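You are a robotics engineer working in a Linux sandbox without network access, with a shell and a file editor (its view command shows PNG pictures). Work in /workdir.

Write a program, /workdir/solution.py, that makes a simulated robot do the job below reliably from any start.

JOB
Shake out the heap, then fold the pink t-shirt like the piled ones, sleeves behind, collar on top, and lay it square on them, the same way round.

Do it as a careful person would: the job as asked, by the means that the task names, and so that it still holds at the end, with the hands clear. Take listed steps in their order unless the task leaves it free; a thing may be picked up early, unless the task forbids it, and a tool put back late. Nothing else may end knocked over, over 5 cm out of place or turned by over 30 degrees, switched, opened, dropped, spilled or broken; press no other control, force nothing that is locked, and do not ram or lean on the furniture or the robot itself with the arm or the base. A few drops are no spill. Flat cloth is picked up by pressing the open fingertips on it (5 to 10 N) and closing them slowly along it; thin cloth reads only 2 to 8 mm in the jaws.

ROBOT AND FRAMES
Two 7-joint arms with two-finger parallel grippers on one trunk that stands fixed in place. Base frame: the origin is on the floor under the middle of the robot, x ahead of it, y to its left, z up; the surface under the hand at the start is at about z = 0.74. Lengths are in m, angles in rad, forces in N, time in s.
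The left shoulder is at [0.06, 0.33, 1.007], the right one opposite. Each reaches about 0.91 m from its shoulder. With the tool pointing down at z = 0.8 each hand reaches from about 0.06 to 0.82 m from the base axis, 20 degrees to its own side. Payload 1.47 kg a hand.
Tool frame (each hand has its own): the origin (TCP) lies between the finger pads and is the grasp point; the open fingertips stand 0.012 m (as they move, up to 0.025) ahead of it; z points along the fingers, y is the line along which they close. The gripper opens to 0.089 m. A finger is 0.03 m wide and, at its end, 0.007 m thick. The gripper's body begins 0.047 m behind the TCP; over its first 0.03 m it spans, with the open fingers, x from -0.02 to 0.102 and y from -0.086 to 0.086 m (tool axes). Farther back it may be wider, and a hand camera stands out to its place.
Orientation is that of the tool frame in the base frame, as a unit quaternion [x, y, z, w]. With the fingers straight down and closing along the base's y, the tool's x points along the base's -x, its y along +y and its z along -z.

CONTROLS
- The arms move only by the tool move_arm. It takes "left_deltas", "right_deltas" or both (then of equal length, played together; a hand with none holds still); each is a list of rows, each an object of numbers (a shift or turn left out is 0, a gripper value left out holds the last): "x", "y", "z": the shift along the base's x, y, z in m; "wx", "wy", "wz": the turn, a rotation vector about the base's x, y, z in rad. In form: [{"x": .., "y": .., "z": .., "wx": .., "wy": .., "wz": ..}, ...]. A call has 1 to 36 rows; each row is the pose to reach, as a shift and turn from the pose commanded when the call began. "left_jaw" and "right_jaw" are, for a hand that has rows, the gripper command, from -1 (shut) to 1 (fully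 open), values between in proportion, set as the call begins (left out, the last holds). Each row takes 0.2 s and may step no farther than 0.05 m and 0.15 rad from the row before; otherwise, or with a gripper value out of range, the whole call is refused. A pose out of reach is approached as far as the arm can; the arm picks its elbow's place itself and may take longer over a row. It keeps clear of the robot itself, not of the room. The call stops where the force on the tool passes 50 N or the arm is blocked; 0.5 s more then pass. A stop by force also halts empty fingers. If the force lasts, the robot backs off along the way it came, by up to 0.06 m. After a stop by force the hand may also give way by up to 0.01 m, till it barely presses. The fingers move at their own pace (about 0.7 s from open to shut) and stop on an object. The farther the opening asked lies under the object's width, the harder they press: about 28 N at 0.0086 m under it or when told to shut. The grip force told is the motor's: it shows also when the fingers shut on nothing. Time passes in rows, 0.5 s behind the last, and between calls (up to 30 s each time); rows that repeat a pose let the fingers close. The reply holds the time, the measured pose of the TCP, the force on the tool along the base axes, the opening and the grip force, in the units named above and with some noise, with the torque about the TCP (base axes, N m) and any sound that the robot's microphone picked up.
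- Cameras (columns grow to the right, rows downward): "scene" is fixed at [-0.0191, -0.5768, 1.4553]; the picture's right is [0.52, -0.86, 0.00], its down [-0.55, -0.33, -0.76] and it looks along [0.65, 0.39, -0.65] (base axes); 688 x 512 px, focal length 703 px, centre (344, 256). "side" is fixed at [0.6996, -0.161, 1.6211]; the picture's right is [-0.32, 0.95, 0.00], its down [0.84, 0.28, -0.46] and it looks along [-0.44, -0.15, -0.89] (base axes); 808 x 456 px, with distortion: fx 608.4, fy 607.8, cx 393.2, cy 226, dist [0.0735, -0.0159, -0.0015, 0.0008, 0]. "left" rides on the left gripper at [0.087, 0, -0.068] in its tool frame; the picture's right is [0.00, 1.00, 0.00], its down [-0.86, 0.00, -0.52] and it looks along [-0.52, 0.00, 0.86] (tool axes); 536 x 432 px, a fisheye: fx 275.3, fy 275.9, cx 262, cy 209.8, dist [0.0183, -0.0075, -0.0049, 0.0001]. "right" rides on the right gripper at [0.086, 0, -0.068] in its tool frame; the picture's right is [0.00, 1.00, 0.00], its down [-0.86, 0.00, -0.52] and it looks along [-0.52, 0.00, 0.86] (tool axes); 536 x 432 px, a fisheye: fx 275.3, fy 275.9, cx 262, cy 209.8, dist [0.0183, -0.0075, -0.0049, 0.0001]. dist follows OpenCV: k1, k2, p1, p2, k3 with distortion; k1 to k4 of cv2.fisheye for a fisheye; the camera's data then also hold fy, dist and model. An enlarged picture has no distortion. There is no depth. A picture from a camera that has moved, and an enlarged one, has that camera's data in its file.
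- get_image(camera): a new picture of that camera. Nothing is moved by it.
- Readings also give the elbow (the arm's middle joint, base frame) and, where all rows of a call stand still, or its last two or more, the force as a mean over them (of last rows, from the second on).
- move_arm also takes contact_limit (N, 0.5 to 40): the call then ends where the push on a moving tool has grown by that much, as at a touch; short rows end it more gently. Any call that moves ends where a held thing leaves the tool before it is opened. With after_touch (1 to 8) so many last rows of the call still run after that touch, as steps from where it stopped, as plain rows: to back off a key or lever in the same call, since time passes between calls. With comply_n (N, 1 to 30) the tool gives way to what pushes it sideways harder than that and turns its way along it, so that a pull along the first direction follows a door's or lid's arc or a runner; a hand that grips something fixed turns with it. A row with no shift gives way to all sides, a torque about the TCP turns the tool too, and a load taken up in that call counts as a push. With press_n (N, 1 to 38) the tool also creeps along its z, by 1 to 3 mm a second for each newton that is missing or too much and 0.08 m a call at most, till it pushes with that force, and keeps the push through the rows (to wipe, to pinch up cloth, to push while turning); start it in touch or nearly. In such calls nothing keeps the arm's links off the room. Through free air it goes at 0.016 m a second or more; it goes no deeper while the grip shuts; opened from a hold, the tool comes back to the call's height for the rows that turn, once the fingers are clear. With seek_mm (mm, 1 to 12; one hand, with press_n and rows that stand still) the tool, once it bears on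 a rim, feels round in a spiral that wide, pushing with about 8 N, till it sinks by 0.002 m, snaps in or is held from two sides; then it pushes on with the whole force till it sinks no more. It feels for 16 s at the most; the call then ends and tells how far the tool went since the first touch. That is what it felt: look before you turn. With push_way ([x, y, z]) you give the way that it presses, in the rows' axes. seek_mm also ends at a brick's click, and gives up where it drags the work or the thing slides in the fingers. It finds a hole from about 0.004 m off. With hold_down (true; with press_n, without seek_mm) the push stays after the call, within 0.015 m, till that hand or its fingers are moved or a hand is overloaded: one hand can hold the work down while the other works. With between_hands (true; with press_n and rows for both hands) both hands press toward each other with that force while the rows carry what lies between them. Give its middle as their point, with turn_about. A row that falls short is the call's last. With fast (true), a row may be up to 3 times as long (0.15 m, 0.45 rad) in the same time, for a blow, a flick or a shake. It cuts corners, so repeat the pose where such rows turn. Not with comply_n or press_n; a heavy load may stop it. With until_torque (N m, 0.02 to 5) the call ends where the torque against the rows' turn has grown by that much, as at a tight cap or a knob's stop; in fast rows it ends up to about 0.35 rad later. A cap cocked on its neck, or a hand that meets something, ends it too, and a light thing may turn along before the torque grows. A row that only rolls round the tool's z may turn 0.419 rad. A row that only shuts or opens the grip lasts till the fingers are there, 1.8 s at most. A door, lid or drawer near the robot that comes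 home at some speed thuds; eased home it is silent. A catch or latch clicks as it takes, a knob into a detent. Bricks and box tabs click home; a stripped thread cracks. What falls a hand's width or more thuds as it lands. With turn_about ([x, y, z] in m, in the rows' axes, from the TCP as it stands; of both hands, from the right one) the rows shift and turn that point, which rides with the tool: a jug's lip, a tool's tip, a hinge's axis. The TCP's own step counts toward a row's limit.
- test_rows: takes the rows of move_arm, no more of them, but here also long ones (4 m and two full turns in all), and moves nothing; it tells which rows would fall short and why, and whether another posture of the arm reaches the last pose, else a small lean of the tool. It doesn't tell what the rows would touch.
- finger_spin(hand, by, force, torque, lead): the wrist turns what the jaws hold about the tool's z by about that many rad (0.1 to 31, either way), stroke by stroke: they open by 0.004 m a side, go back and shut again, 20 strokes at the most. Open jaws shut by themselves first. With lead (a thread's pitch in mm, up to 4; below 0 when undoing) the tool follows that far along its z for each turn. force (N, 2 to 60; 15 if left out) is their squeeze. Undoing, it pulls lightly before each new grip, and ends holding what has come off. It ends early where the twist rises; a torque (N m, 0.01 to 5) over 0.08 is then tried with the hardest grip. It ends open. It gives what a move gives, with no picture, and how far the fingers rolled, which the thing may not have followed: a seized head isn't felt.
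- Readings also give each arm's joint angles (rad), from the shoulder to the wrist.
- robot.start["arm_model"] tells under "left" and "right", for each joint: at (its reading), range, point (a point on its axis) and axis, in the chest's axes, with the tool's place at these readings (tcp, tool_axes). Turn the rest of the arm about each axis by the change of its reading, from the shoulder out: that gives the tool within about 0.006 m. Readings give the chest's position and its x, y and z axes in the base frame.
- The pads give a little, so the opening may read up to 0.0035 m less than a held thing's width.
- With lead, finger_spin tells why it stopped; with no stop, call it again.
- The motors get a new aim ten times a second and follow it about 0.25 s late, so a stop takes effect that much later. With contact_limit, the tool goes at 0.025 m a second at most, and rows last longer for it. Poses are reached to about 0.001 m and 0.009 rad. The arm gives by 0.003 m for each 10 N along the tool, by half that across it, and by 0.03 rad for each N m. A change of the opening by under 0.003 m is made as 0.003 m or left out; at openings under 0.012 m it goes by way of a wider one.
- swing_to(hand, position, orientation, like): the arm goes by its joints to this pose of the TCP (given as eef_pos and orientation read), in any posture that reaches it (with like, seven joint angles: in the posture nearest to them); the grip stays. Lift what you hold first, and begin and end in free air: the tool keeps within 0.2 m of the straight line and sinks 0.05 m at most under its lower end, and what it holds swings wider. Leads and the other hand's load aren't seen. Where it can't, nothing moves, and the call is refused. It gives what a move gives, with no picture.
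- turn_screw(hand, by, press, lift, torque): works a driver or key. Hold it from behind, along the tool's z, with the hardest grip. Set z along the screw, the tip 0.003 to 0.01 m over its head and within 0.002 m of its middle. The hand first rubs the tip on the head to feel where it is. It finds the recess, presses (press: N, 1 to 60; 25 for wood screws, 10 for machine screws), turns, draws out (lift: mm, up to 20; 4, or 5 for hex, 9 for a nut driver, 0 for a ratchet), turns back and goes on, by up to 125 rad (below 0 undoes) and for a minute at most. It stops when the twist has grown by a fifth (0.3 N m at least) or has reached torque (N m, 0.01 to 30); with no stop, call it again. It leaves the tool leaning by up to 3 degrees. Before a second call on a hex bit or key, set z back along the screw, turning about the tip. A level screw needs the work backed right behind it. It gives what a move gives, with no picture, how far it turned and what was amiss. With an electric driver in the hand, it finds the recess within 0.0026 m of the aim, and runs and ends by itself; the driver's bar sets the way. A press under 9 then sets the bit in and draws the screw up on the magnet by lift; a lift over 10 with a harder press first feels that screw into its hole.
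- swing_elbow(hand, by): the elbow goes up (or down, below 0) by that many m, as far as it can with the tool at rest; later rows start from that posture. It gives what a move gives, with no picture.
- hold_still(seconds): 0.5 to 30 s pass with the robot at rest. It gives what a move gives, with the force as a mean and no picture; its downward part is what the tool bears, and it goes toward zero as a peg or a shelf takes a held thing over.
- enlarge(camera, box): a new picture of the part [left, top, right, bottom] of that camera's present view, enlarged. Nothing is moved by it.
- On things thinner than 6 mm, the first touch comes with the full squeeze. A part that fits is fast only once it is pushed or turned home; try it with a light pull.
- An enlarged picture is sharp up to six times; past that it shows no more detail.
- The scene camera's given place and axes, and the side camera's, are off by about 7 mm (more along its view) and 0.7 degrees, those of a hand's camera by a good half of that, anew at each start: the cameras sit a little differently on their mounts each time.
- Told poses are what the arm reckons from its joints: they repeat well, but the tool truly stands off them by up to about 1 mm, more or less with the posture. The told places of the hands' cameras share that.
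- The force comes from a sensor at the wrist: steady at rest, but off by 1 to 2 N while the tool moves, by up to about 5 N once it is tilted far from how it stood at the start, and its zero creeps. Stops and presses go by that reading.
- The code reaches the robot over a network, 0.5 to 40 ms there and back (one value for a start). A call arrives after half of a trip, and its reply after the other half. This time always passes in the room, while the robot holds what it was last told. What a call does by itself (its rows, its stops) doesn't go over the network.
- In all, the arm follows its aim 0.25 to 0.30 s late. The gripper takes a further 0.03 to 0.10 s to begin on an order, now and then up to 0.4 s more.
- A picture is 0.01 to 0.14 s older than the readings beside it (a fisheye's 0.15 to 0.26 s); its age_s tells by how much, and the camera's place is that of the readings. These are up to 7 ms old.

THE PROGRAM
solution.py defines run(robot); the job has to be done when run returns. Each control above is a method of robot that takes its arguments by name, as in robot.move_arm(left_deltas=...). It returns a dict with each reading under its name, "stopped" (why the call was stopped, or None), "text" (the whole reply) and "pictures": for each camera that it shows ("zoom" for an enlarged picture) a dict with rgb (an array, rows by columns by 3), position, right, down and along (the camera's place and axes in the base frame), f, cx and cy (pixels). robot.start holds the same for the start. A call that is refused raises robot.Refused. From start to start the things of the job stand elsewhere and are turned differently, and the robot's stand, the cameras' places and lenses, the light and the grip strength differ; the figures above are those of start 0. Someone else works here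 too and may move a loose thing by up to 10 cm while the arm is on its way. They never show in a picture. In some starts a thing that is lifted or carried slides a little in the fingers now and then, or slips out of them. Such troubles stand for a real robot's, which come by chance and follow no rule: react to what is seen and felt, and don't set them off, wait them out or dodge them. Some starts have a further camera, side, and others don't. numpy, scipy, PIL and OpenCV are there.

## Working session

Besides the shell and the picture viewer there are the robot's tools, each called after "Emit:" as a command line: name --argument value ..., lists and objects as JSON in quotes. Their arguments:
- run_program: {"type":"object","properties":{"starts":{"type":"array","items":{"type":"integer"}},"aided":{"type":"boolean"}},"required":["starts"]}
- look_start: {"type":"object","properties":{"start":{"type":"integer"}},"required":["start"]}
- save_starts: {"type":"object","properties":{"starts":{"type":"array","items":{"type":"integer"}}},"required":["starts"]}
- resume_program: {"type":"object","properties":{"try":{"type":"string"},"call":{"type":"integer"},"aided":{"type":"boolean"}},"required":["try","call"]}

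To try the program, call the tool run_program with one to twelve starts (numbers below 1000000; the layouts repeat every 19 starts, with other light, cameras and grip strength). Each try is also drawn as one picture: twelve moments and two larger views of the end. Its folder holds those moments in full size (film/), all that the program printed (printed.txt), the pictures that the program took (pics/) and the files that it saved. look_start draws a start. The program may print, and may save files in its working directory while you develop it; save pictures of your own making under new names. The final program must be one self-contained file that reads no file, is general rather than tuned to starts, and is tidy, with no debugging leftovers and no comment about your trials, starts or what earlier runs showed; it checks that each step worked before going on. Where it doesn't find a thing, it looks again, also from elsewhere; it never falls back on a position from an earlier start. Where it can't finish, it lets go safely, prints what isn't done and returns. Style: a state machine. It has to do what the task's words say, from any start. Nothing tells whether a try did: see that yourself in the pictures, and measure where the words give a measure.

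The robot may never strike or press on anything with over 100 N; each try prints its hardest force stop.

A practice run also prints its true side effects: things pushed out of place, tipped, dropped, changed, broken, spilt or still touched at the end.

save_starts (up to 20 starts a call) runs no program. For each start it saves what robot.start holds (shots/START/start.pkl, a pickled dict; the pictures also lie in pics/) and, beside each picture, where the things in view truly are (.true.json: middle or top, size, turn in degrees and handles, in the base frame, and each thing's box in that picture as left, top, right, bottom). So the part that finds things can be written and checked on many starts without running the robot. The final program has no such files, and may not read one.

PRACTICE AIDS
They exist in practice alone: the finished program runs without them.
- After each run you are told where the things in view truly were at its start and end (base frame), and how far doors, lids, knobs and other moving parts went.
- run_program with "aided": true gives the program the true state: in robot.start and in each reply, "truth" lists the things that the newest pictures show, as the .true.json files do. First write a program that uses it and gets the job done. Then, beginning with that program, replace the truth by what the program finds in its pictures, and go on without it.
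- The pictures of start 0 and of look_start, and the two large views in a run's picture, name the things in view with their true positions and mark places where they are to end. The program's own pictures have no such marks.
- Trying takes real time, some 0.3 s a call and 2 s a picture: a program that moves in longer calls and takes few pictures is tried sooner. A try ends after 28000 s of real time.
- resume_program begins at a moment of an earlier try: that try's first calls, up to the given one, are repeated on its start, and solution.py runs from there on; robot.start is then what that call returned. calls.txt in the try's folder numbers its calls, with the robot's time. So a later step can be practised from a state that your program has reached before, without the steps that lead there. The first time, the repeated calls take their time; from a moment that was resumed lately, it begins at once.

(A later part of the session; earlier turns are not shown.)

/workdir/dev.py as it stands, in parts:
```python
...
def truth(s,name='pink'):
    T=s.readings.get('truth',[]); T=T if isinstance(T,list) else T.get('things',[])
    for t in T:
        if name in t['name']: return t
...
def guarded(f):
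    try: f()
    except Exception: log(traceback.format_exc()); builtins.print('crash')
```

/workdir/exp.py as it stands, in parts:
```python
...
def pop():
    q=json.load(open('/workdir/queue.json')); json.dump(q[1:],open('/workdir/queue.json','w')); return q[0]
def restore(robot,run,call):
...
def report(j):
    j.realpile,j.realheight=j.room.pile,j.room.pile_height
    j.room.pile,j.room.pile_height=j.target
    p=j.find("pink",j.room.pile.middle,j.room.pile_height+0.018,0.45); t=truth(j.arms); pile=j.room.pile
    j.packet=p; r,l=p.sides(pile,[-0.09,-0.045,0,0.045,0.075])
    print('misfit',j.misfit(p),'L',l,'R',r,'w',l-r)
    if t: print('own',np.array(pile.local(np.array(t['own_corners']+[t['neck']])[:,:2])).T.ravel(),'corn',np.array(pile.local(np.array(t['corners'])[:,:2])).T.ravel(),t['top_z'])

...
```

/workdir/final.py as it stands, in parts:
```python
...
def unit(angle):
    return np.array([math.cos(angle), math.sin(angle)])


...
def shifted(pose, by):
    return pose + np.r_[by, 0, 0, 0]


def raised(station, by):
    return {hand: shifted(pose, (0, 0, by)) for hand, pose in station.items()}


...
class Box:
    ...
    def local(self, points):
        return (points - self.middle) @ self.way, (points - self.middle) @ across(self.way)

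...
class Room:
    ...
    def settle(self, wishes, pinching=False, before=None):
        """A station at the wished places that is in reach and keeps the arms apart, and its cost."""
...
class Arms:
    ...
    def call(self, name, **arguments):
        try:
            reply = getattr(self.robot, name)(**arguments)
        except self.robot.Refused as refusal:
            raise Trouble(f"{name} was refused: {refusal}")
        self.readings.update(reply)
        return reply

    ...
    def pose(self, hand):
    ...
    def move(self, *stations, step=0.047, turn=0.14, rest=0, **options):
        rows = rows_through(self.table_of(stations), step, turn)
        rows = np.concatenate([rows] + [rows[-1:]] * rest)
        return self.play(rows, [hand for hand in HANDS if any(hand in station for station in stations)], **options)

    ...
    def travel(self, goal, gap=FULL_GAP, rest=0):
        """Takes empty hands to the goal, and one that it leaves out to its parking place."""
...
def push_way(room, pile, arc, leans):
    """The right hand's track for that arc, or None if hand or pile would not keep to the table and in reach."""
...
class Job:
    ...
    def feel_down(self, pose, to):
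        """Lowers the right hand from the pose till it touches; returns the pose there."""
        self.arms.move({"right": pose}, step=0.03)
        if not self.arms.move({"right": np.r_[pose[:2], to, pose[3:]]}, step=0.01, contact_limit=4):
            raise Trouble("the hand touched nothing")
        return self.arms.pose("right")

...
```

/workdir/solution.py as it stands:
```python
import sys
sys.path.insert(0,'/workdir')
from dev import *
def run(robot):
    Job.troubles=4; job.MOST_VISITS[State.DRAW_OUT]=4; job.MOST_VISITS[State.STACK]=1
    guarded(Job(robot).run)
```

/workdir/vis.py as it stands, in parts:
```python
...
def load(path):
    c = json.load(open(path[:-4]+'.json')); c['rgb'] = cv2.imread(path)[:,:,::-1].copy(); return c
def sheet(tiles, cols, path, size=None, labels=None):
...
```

View /workdir/v/a.jpg

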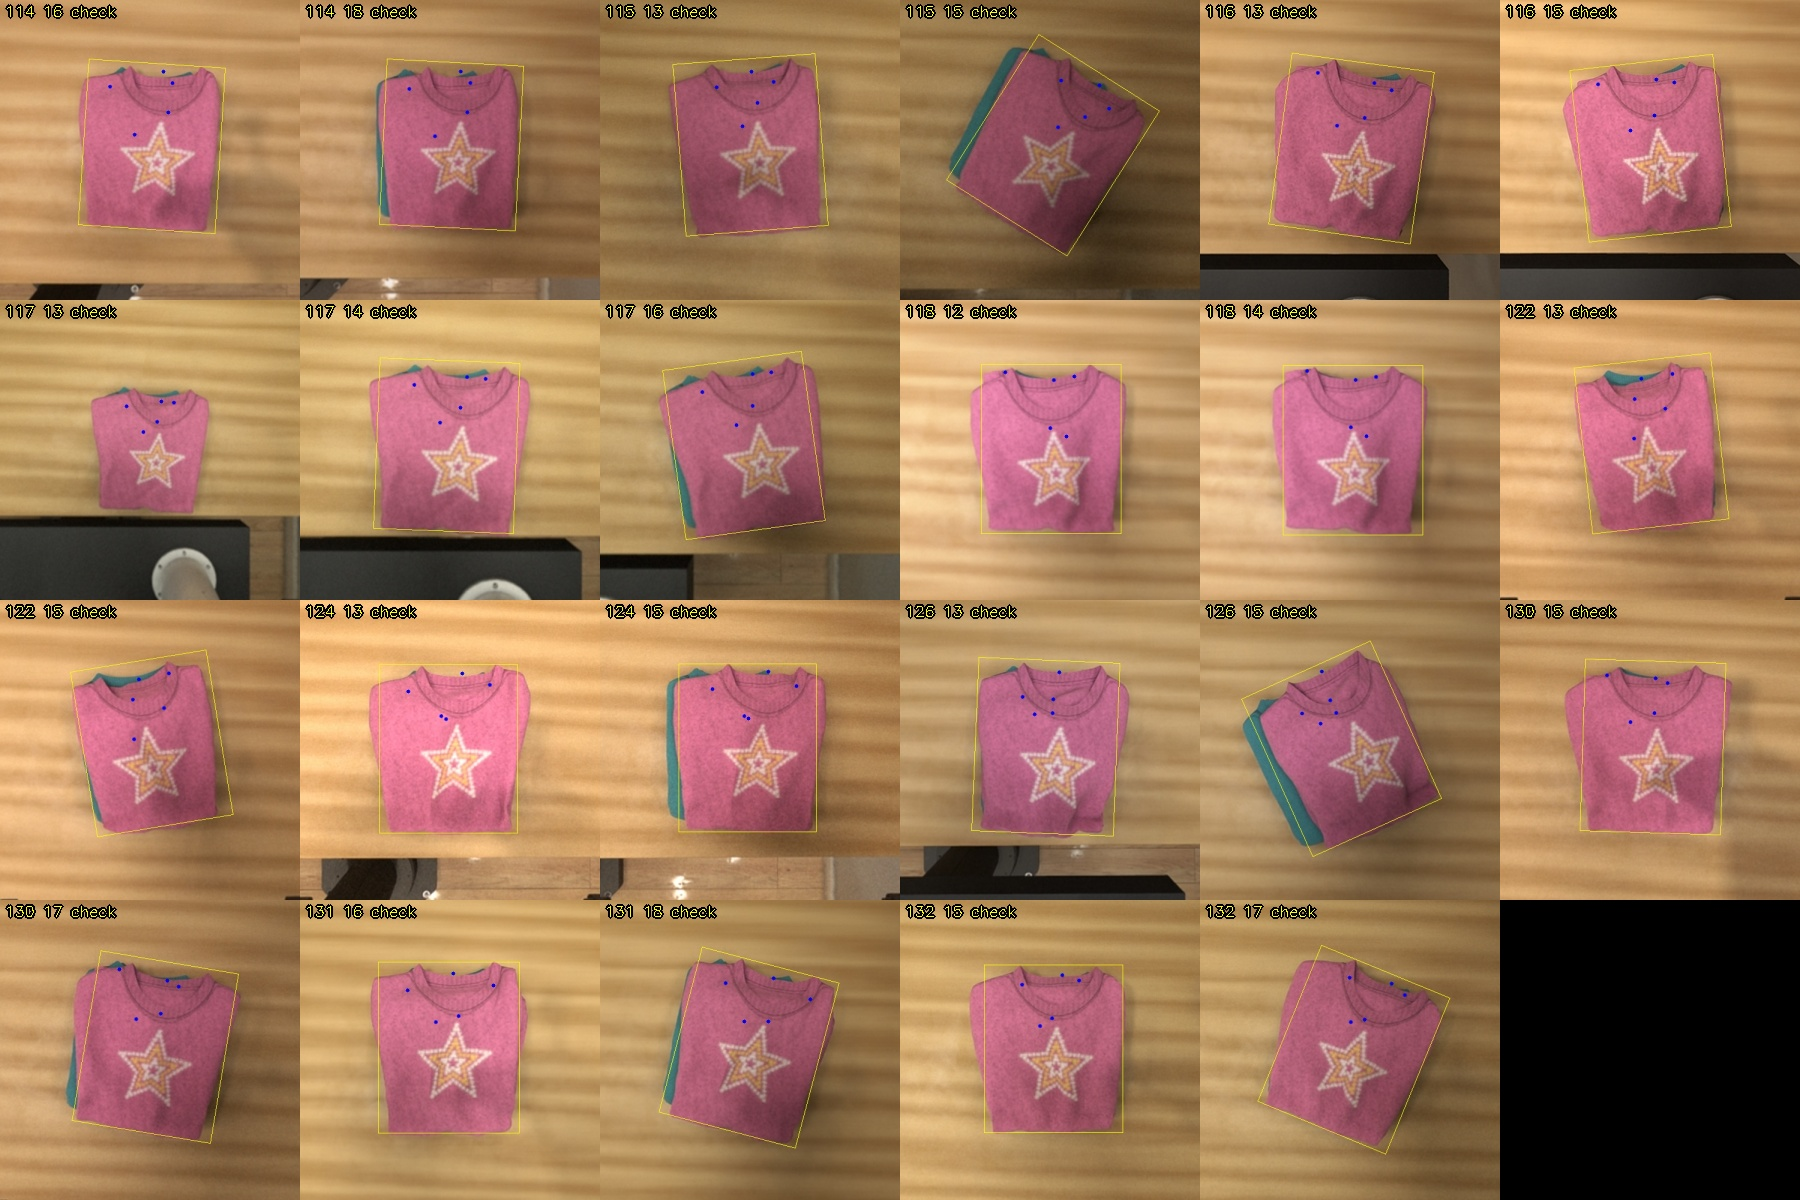

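```bash
cd /workdir && ls runs/044_start12[46]/film runs/044_start115/film | tr '\n' ' '; python - <<'E'
import cv2,glob
from vis import sheet
F=[f for n in (124,126,115) for f in sorted(glob.glob(f'runs/044_start{n}/film/*.png'))[-3:-1]]
print(cv2.imread(F[0]).shape)
sheet([cv2.imread(f)[:,:,::-1] for f in F],3,'v/a.jpg',(560,420),[f[-24:] for f in F])
E
```

```text
runs/044_start115/film: 00_0s.png 01_19s.png 02_36s.png 03_58s.png 04_75s.png 05_93s.png 06_117s.png 07_140s.png 08_168s.png 09_209s.png 10_246s.png 11_286s.png  runs/044_start124/film: 00_0s.png 01_18s.png 02_38s.png 03_55s.png 04_72s.png 05_88s.png 06_123s.png 07_148s.png 08_174s.png 09_216s.png 10_259s.png 11_290s.png  runs/044_start126/film: 00_0s.png 01_17s.png 02_41s.png 03_61s.png 04_79s.png 05_98s.png 06_140s.png 07_168s.png 08_198s.png 09_233s.png 10_275s.png 11_313s.png (400, 640, 3)
```

View /workdir/v/a.jpg

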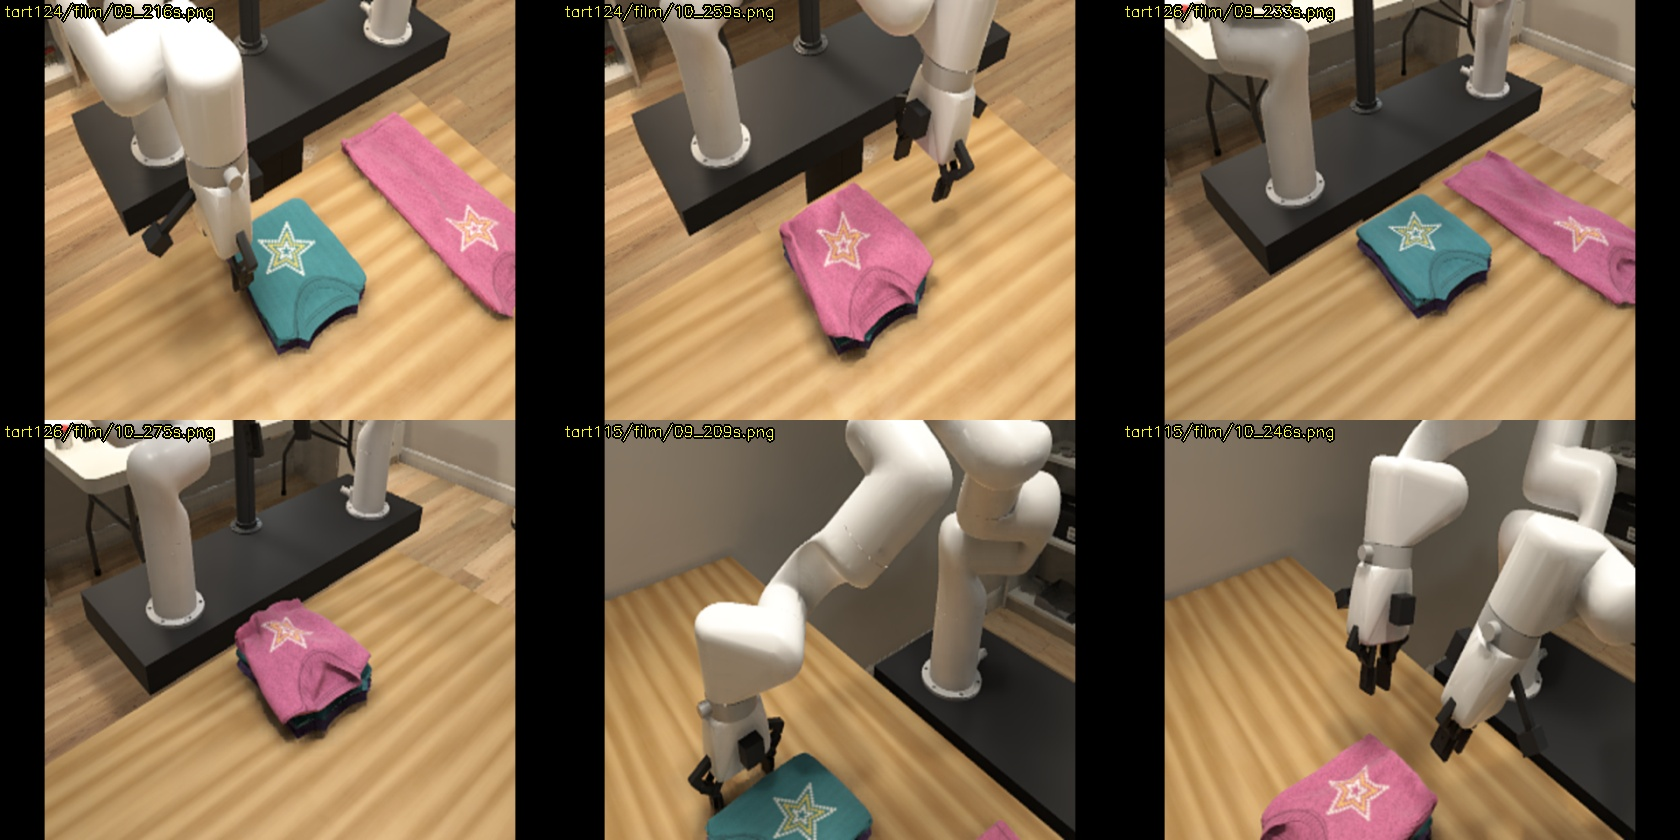

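```bash
cd /workdir && cat >> exp.py <<'E'
def tp(j,name='teal'):
    t=truth(j.arms,name); return Box(np.array(t['centre'][:2]),unit(math.radians(t['yaw']+90)),0.229,0.189)
def offs(j):
    j.arms.call('get_image',camera='right')
    P=tp(j); t=truth(j.arms); pu=truth(j.arms,'purple')
    return P,np.array([P.local(np.array(t['centre'][:2]))[1],P.local(np.array(t['neck'][:2]))[1],P.local(np.array(t['centre'][:2]))[0],P.local(np.array(pu['centre'][:2]))[1] if pu else 9])*1e3
def pushes(j,seq=(),**k):
    P,o=offs(j); print(o)
    for side,length,step,lean,kw in seq:
        j.room.pile=P; track=push_way(j.room,P,(side*np.pi/2,length,0),(lean,))
        above,_=j.room.settle({"right": shifted(track[0], (0, 0, 0.12))}); j.arms.travel(above)
        touch=j.feel_down(shifted(track[0], (0, 0, 0.06)), TABLE_Z - 0.03)
        st=[{"right": np.r_[pose[:2], touch[2] + 0.0025, pose[3:]]} for pose in track]
        j.arms.move(st[1],step=0.01)
        j.arms.move(*st[2:-1],step=step,rest=2,**kw); j.arms.move(st[-1]); j.arms.move(j.room.settle(raised(st[-1], 0.2))[0])
        P,o2=offs(j); print(side,length,step,lean,kw,'shift',o2-o,'now',o2); o=o2
    j.room.pile=P; j.target=P,j.room.pile_height
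E
cat > drv2.py <<'E'
import sys
sys.path.insert(0,'/workdir')
import exp
from exp import *
def run(robot):
    def f():
        k=pop(); j=restore(robot,k.pop('run'),k.pop('call'))
        getattr(exp,k.pop('f','stack'))(j,**k); report(j)
    guarded(f)
E
cp drv2.py solution.py; python - <<'E'
import json,pickle,glob
print(pickle.load(open(sorted(glob.glob('runs/044_start115/top_*.pkl'))[-1],'rb'))[3])
A=dict(run='044_start115',call=144,f='pushes')
json.dump([dict(A,seq=[[-1,0.2,0.012,0.15,{}],[-1,0.2,0.035,0.15,{}],[1,0.2,0.005,0.15,{}],[1,0.2,0.012,0.15,{'contact_limit':20}]])],open('/workdir/queue.json','w'))
E
```

```text
{'name': 'pink t-shirt', 'centre': [0.391, -0.798, 0.794], 'corners': [[0.26, -0.817, 0.793], [0.436, -0.929, 0.78], [0.526, -0.769, 0.8], [0.343, -0.681, 0.799]], 'top_z': 0.814, 'own_corners': [[0.489, -0.815, 0.791], [0.451, -0.879, 0.789], [0.426, -0.811, 0.789], [0.44, -0.847, 0.804]], 'lies_open': 0.28, 'neck': [0.482, -0.866, 0.783]}
```

Emit:
resume_program --try "044_start115" --call 144 --aided true

```text
start 115: the program ran to its end; ended at 319 s after 41 calls; force stops 0; side effects: tee pile was pushed out of place; picture: runs/045_start115/film.png
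truly, at the start (base frame, m): pink t-shirt middle [0.473, -0.442, 0.766], its own corners (two of the hem, then the upper outer ends) [[0.491, -0.448, 0.741], [0.454, -0.392, 0.741], [0.431, -0.357, 0.745], [0.542, -0.512, 0.741]], the middle of its top edge [0.467, -0.327, 0.741], 24% lying open; folded teal t-shirt middle [0.402, -0.798, 0.771], turned -121.0 degrees; folded purple t-shirt middle [0.406, -0.796, 0.75], turned -122.0 degrees
truly, at the end (base frame, m): pink t-shirt middle [0.525, -0.234, 0.794], its own corners (two of the hem, then the upper outer ends) [[0.615, -0.193, 0.791], [0.619, -0.268, 0.788], [0.561, -0.226, 0.789], [0.592, -0.247, 0.804]], the middle of its top edge [0.637, -0.24, 0.783], 28% lying open; folded teal t-shirt middle [0.54, -0.257, 0.771], turned -88.0 degrees; folded purple t-shirt middle [0.547, -0.254, 0.75], turned -88.0 degrees
[  2.044  -7.624 -14.894   1.437]
-1 0.2 0.012 0.15 {} shift [ 0.218 -0.085 -0.069 -3.559] now [  2.261  -7.709 -14.963  -2.122]
-1 0.2 0.035 0.15 {} shift [ 0.213  1.101 -0.133 -2.735] now [  2.475  -6.609 -15.096  -4.857]
1 0.2 0.005 0.15 {} shift [10.525  8.609  2.096  3.857] now [ 13.   2. -13.  -1.]
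1 0.2 0.012 0.15 {'contact_limit': 20} shift [10.509 11.604 -1.188  3.754] now [ 23.509  13.604 -14.188   2.754]
misfit [-0.007  0.007  0.029 -0.022] L [0.11  0.114 0.119 0.122 0.124] R [-0.066 -0.066 -0.071 -0.072 -0.069] w [0.176 0.18  0.189 0.194 0.192]
own [ 0.077  0.061  0.079 -0.014  0.022  0.03   0.052  0.008  0.098  0.014] corn [-0.118  0.098 -0.115 -0.061  0.094 -0.066  0.085  0.12 ] 0.814
```

```bash
cd /workdir; tail -5 runs/045*/log.txt | cut -c1-200; sed -n '/== spread \[160/,$p' runs/044_start125/log.txt | grep -v "^   sides" | cut -c1-210 | tail -32; sed -n '/== stack/,/== return/p' runs/044_start117/log.txt | cut -c1-230 | tail -22 | head -14
```

```text
  [36 t=315.2] r[ 0.542 -0.374  0.732] [-0.   0.2 -1.6] F[-0. -0.  0.] g0.0888 E [-0.22  1.22] 
  [37 t=316.8] r[ 0.542 -0.374  0.932] [ 0.   0.2 -1.6] F[-0.  0. -0.] g0.0888 E [-0.26  1.28] 
  [40 t=319.1] l[0.36 0.4  1.05] [ 0.  0. -0.] F[ 0.  0. -1.] g0.0251 | r[ 0.479 -0.257  1.079] [0.3 0.  0. ] F[0. 1. 0.] g0.0888 E [-0.2   1.26] 
LOOK 1 [41] at [ 0.531 -0.234] area 0.040 hems [] front None None {'lies_open': 0.28, 'top_z': 0.814}
   misfit [-0.007  0.007  0.029 -0.022] (0.532,-0.231,2,0.229x0.196) w [0.176 0.18  0.189 0.194 0.192] fill 0.90 crease 0.12 [ 0.077  0.061  0.079 -0.014  0.022  0.03   0.052  0.008]
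  [174 t=296.2] l[0.319 0.119 0.839] [-0.  -0.   0.2] F[ 0.  0. -0.] g0.0279 | r[ 0.366 -0.149  0.841] [ 0.  -0.   0.2] F[-0. -1.  0.] g0.0283 E [-0.34  1.3 ] 
  [176 t=298.3] l[0.36  0.401 1.05 ] [-0.  0.  0.] F[0. 0. 0.] g0.0279 | r[0.529 0.019 1.195] [ 0.3  0.  -0. ] F[-0. -2.  1.] g0.0887 E [-0.24  1.27] 
LOOK 13 [177] at [0.529 0.029] area 0.136 hems [(0.09, '(0.324,-0.012,10,0.000x0.303)')] front None None {'lies_open': 0.9, 'top_z': 0.777}
== turn_over [177] t=298.3
  [179 t=306.8] l[0.696 0.158 0.832] [-0.  -0.  -3.1] F[-0.  0. -0.] g0.0312 | r[ 0.711 -0.052  0.832] [0.1 0.  0.1] F[-0. -1.  0.] g0.0296 E [-0.22  1.15] 
  [181 t=307.6] l[0.696 0.158 0.834] [ 0.   0.  -3.1] F[0. 0. 0.] g0.0312 | r[ 0.712 -0.052  0.833] [0.1 0.  0.1] F[ 0. -1.  0.] g0.0296 E [-0.22  1.15] 
  [183 t=308.6] l[0.695 0.157 0.833] [ 0.   0.  -3.1] F[0. 0. 0.] g0.0312 | r[ 0.712 -0.052  0.833] [0.1 0.  0.1] F[ 0. -1.  1.] g0.0296 E [-0.22  1.15] 
  [185 t=309.6] l[0.696 0.158 0.833] [-0.  -0.  -3.1] F[-0.  0.  0.] g0.0312 | r[ 0.711 -0.052  0.833] [ 0.1 -0.   0.1] F[ 0. -1.  1.] g0.0296 E [-0.22  1.15] 
!! TURN_OVER: the arms cannot follow any plan
  [186 t=310.9] l[0.696 0.158 0.833] [-0.  -0.  -3.1] F[-0.  0. -0.] g0.0401 | r[ 0.711 -0.052  0.833] [ 0.1 -0.   0.1] F[ 0. -1.  1.] g0.0395 E [-0.22  1.15] 
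  [187 t=311.9] l[0.696 0.158 0.88 ] [-0.  -0.  -3.1] F[0. 0. 0.] g0.0401 | r[ 0.711 -0.052  0.881] [ 0.1 -0.   0.1] F[-0. -1.  0.] g0.0395 E [-0.22  1.16] 
  [189 t=315.3] l[0.359 0.4   1.05 ] [-0.  0.  0.] F[0. 0. 0.] g0.0401 | r[0.466 0.042 1.198] [0.3 0.  0. ] F[-0. -1.  1.] g0.0887 E [-0.24  1.28] 
LOOK 14 [190] at [0.528 0.028] area 0.136 hems [(0.1, '(0.322,-0.014,10,0.000x0.300)')] front None None {'lies_open': 0.9, 'top_z': 0.777}
== turn_over [190] t=315.3
  [192 t=324.1] l[0.695 0.156 0.835] [-0.  -0.  -3.1] F[-0.  0.  0.] g0.03 | r[ 0.71  -0.055  0.834] [0.1 0.  0.1] F[ 0. -1.  0.] g0.0296 E [-0.23  1.16] 
  [194 t=326.2] l[0.695 0.154 0.752] [-0.  -0.  -3.1] F[0. 0. 0.] g0.0304 | r[ 0.709 -0.057  0.753] [0.  0.  0.1] F[ 0. -1.  1.] g0.0296 E [-0.22  1.11] 
  [195 t=327.7] l[0.697 0.154 0.742] [ 0.  -0.  -3.1] F[-2.  1.  6.] g0.0304 | r[ 0.711 -0.056  0.743] [0.  0.  0.1] F[-1. -2.  6.] g0.03 E [-0.22  1.11] 
  [196 t=333.3] l[0.697 0.153 0.742] [ 0.  -0.  -3.1] F[ 0. -1.  7.] g0.0032 | r[ 0.711 -0.055  0.743] [0.1 0.  0.1] F[-0. -0.  7.] g0.004 E [-0.22  1.11] 
  [197 t=336.3] l[0.546 0.132 1.243] [ 0.2 -0.1 -3.1] F[ 1. -2.  0.] g0.0029 | r[ 0.561 -0.081  1.243] [0.3 0.1 0.1] F[0. 0. 0.] g0.004 E [-0.28  1.29] 
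  [198 t=337.7] l[0.547 0.131 1.251] [ 0.3 -0.1 -3.1] F[-0. -2.  0.] g0.0029 | r[ 0.561 -0.08   1.251] [0.3 0.2 0.1] F[-0. -0.  1.] g0.004 E [-0.28  1.28] 
  [199 t=343.0] l[0.309 0.051 1.176] [ 0.1 -0.2 -1.2] F[ 0.  0. -0.] g0.0025 | r[0.492 0.124 1.175] [-0.1  0.6  1.9] F[-0. -1. -1.] g0.004 E [-0.27  1.27] 
  [200 t=347.8] l[ 0.647 -0.27   0.756] [ 0.5 -0.8 -0.8] F[1. 1. 5.] g0.0029 | r[ 0.795 -0.122  0.752] [0.2 0.2 2.3] F[-1. -3.  1.] g0.0036 E [-0.27  1.09] 
  [201 t=349.9] l[ 0.648 -0.269  0.759] [ 0.5 -0.8 -0.8] F[-0. -1.  3.] g0.0276 | r[ 0.795 -0.122  0.752] [0.2 0.2 2.3] F[-0. -1.  1.] g0.0276 E [-0.27  1.09] 
  [202 t=351.0] l[ 0.644 -0.27   0.833] [ 0.3 -0.9 -0.8] F[ 1. -1.  1.] g0.0276 | r[ 0.796 -0.122  0.84 ] [0.3 0.1 2.3] F[ 0. -2.  1.] g0.0276 E [-0.27  1.13] 
!! ASSESS: the arms block each other's way
  [203 t=352.3] l[ 0.644 -0.271  0.834] [ 0.3 -0.9 -0.8] F[ 0. -1.  0.] g0.0395 | r[ 0.796 -0.122  0.84 ] [0.3 0.1 2.3] F[ 0. -2.  1.] g0.0395 E [-0.27  1.13] 
  [204 t=354.1] l[ 0.644 -0.27   0.879] [ 0.3 -0.9 -0.8] F[ 0. -1.  0.] g0.0395 | r[ 0.796 -0.122  0.881] [0.3 0.1 2.3] F[ 0. -2.  1.] g0.0395 E [-0.27  1.14] 
!! ASSESS: the arms block each other's way
  [205 t=355.2] l[ 0.644 -0.27   0.879] [ 0.3 -0.9 -0.8] F[ 0. -0.  0.] g0.0395 | r[ 0.796 -0.122  0.881] [0.3 0.1 2.3] F[-0. -2.  1.] g0.0395 E [-0.27  1.14] 
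  [206 t=356.0] l[ 0.644 -0.27   0.88 ] [ 0.3 -0.9 -0.8] F[ 0. -0.  1.] g0.0395 | r[ 0.796 -0.122  0.881] [0.3 0.1 2.3] F[ 0. -2.  1.] g0.0395 E [-0.27  1.14] 
!! STOP assess the arms block each other's way
!! The pink t-shirt lies folded on the pile.
     > stops so far: 2
!! ASSESS: stopped in row 1 (right hand): the arm was blocked (arm near the robot's body); the commanded pose is now the measured one
  [145 t=258.4] l[ 0.214 -0.152  0.886] [ 0.3 -0.3  1.5] F[ 0. -0. -1.] g0.0396 | r[ 0.205 -0.326  0.888] [-0.   0.2 -1.5] F[-0. -0.  0.] g0.0888 E [-0.34  1.13] 
     > stops so far: 2
  [146 t=259.1] l[ 0.214 -0.152  0.886] [ 0.3 -0.3  1.5] F[ 0. -0. -1.] g0.0396 | r[ 0.205 -0.326  0.888] [-0.   0.2 -1.5] F[ 0. -0.  0.] g0.0888 E [-0.34  1.13] 
     > stops so far: 2
  [148 t=260.8] l[ 0.214 -0.144  0.887] [ 0.3 -0.2  1.5] F[ 0. -1. -1.] g0.0396 | r[ 0.205 -0.325  0.892] [-0.   0.2 -1.5] F[ 0. -0.  0.] g0.0888 E [-0.28  1.14] stopped in row 1 (right hand): the arm was blocked (arm near the rob
     > stops so far: 3
!! ASSESS: stopped in row 1 (right hand): the arm was blocked (arm near the robot's body); the commanded pose is now the measured one
  [149 t=262.0] l[ 0.216 -0.143  0.887] [ 0.3 -0.2  1.5] F[ 0. -0. -1.] g0.0396 | r[ 0.205 -0.325  0.892] [-0.   0.2 -1.5] F[0. 0. 0.] g0.0888 E [-0.28  1.14] 
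     > stops so far: 3
  [150 t=262.7] l[ 0.216 -0.143  0.887] [ 0.3 -0.2  1.5] F[ 0. -0. -0.] g0.0396 | r[ 0.205 -0.325  0.892] [-0.   0.2 -1.5] F[0. 0. 0.] g0.0888 E [-0.28  1.14] 
     > stops so far: 3
  [152 t=265.8] l[0.359 0.4   1.051] [ 0. -0.  0.] F[ 0. -0. -0.] g0.0396 | r[ 0.269 -0.256  1.198] [ 0.3 -0.   0. ] F[-0. -0.  0.] g0.0888 E [-0.38  1.23] 
```

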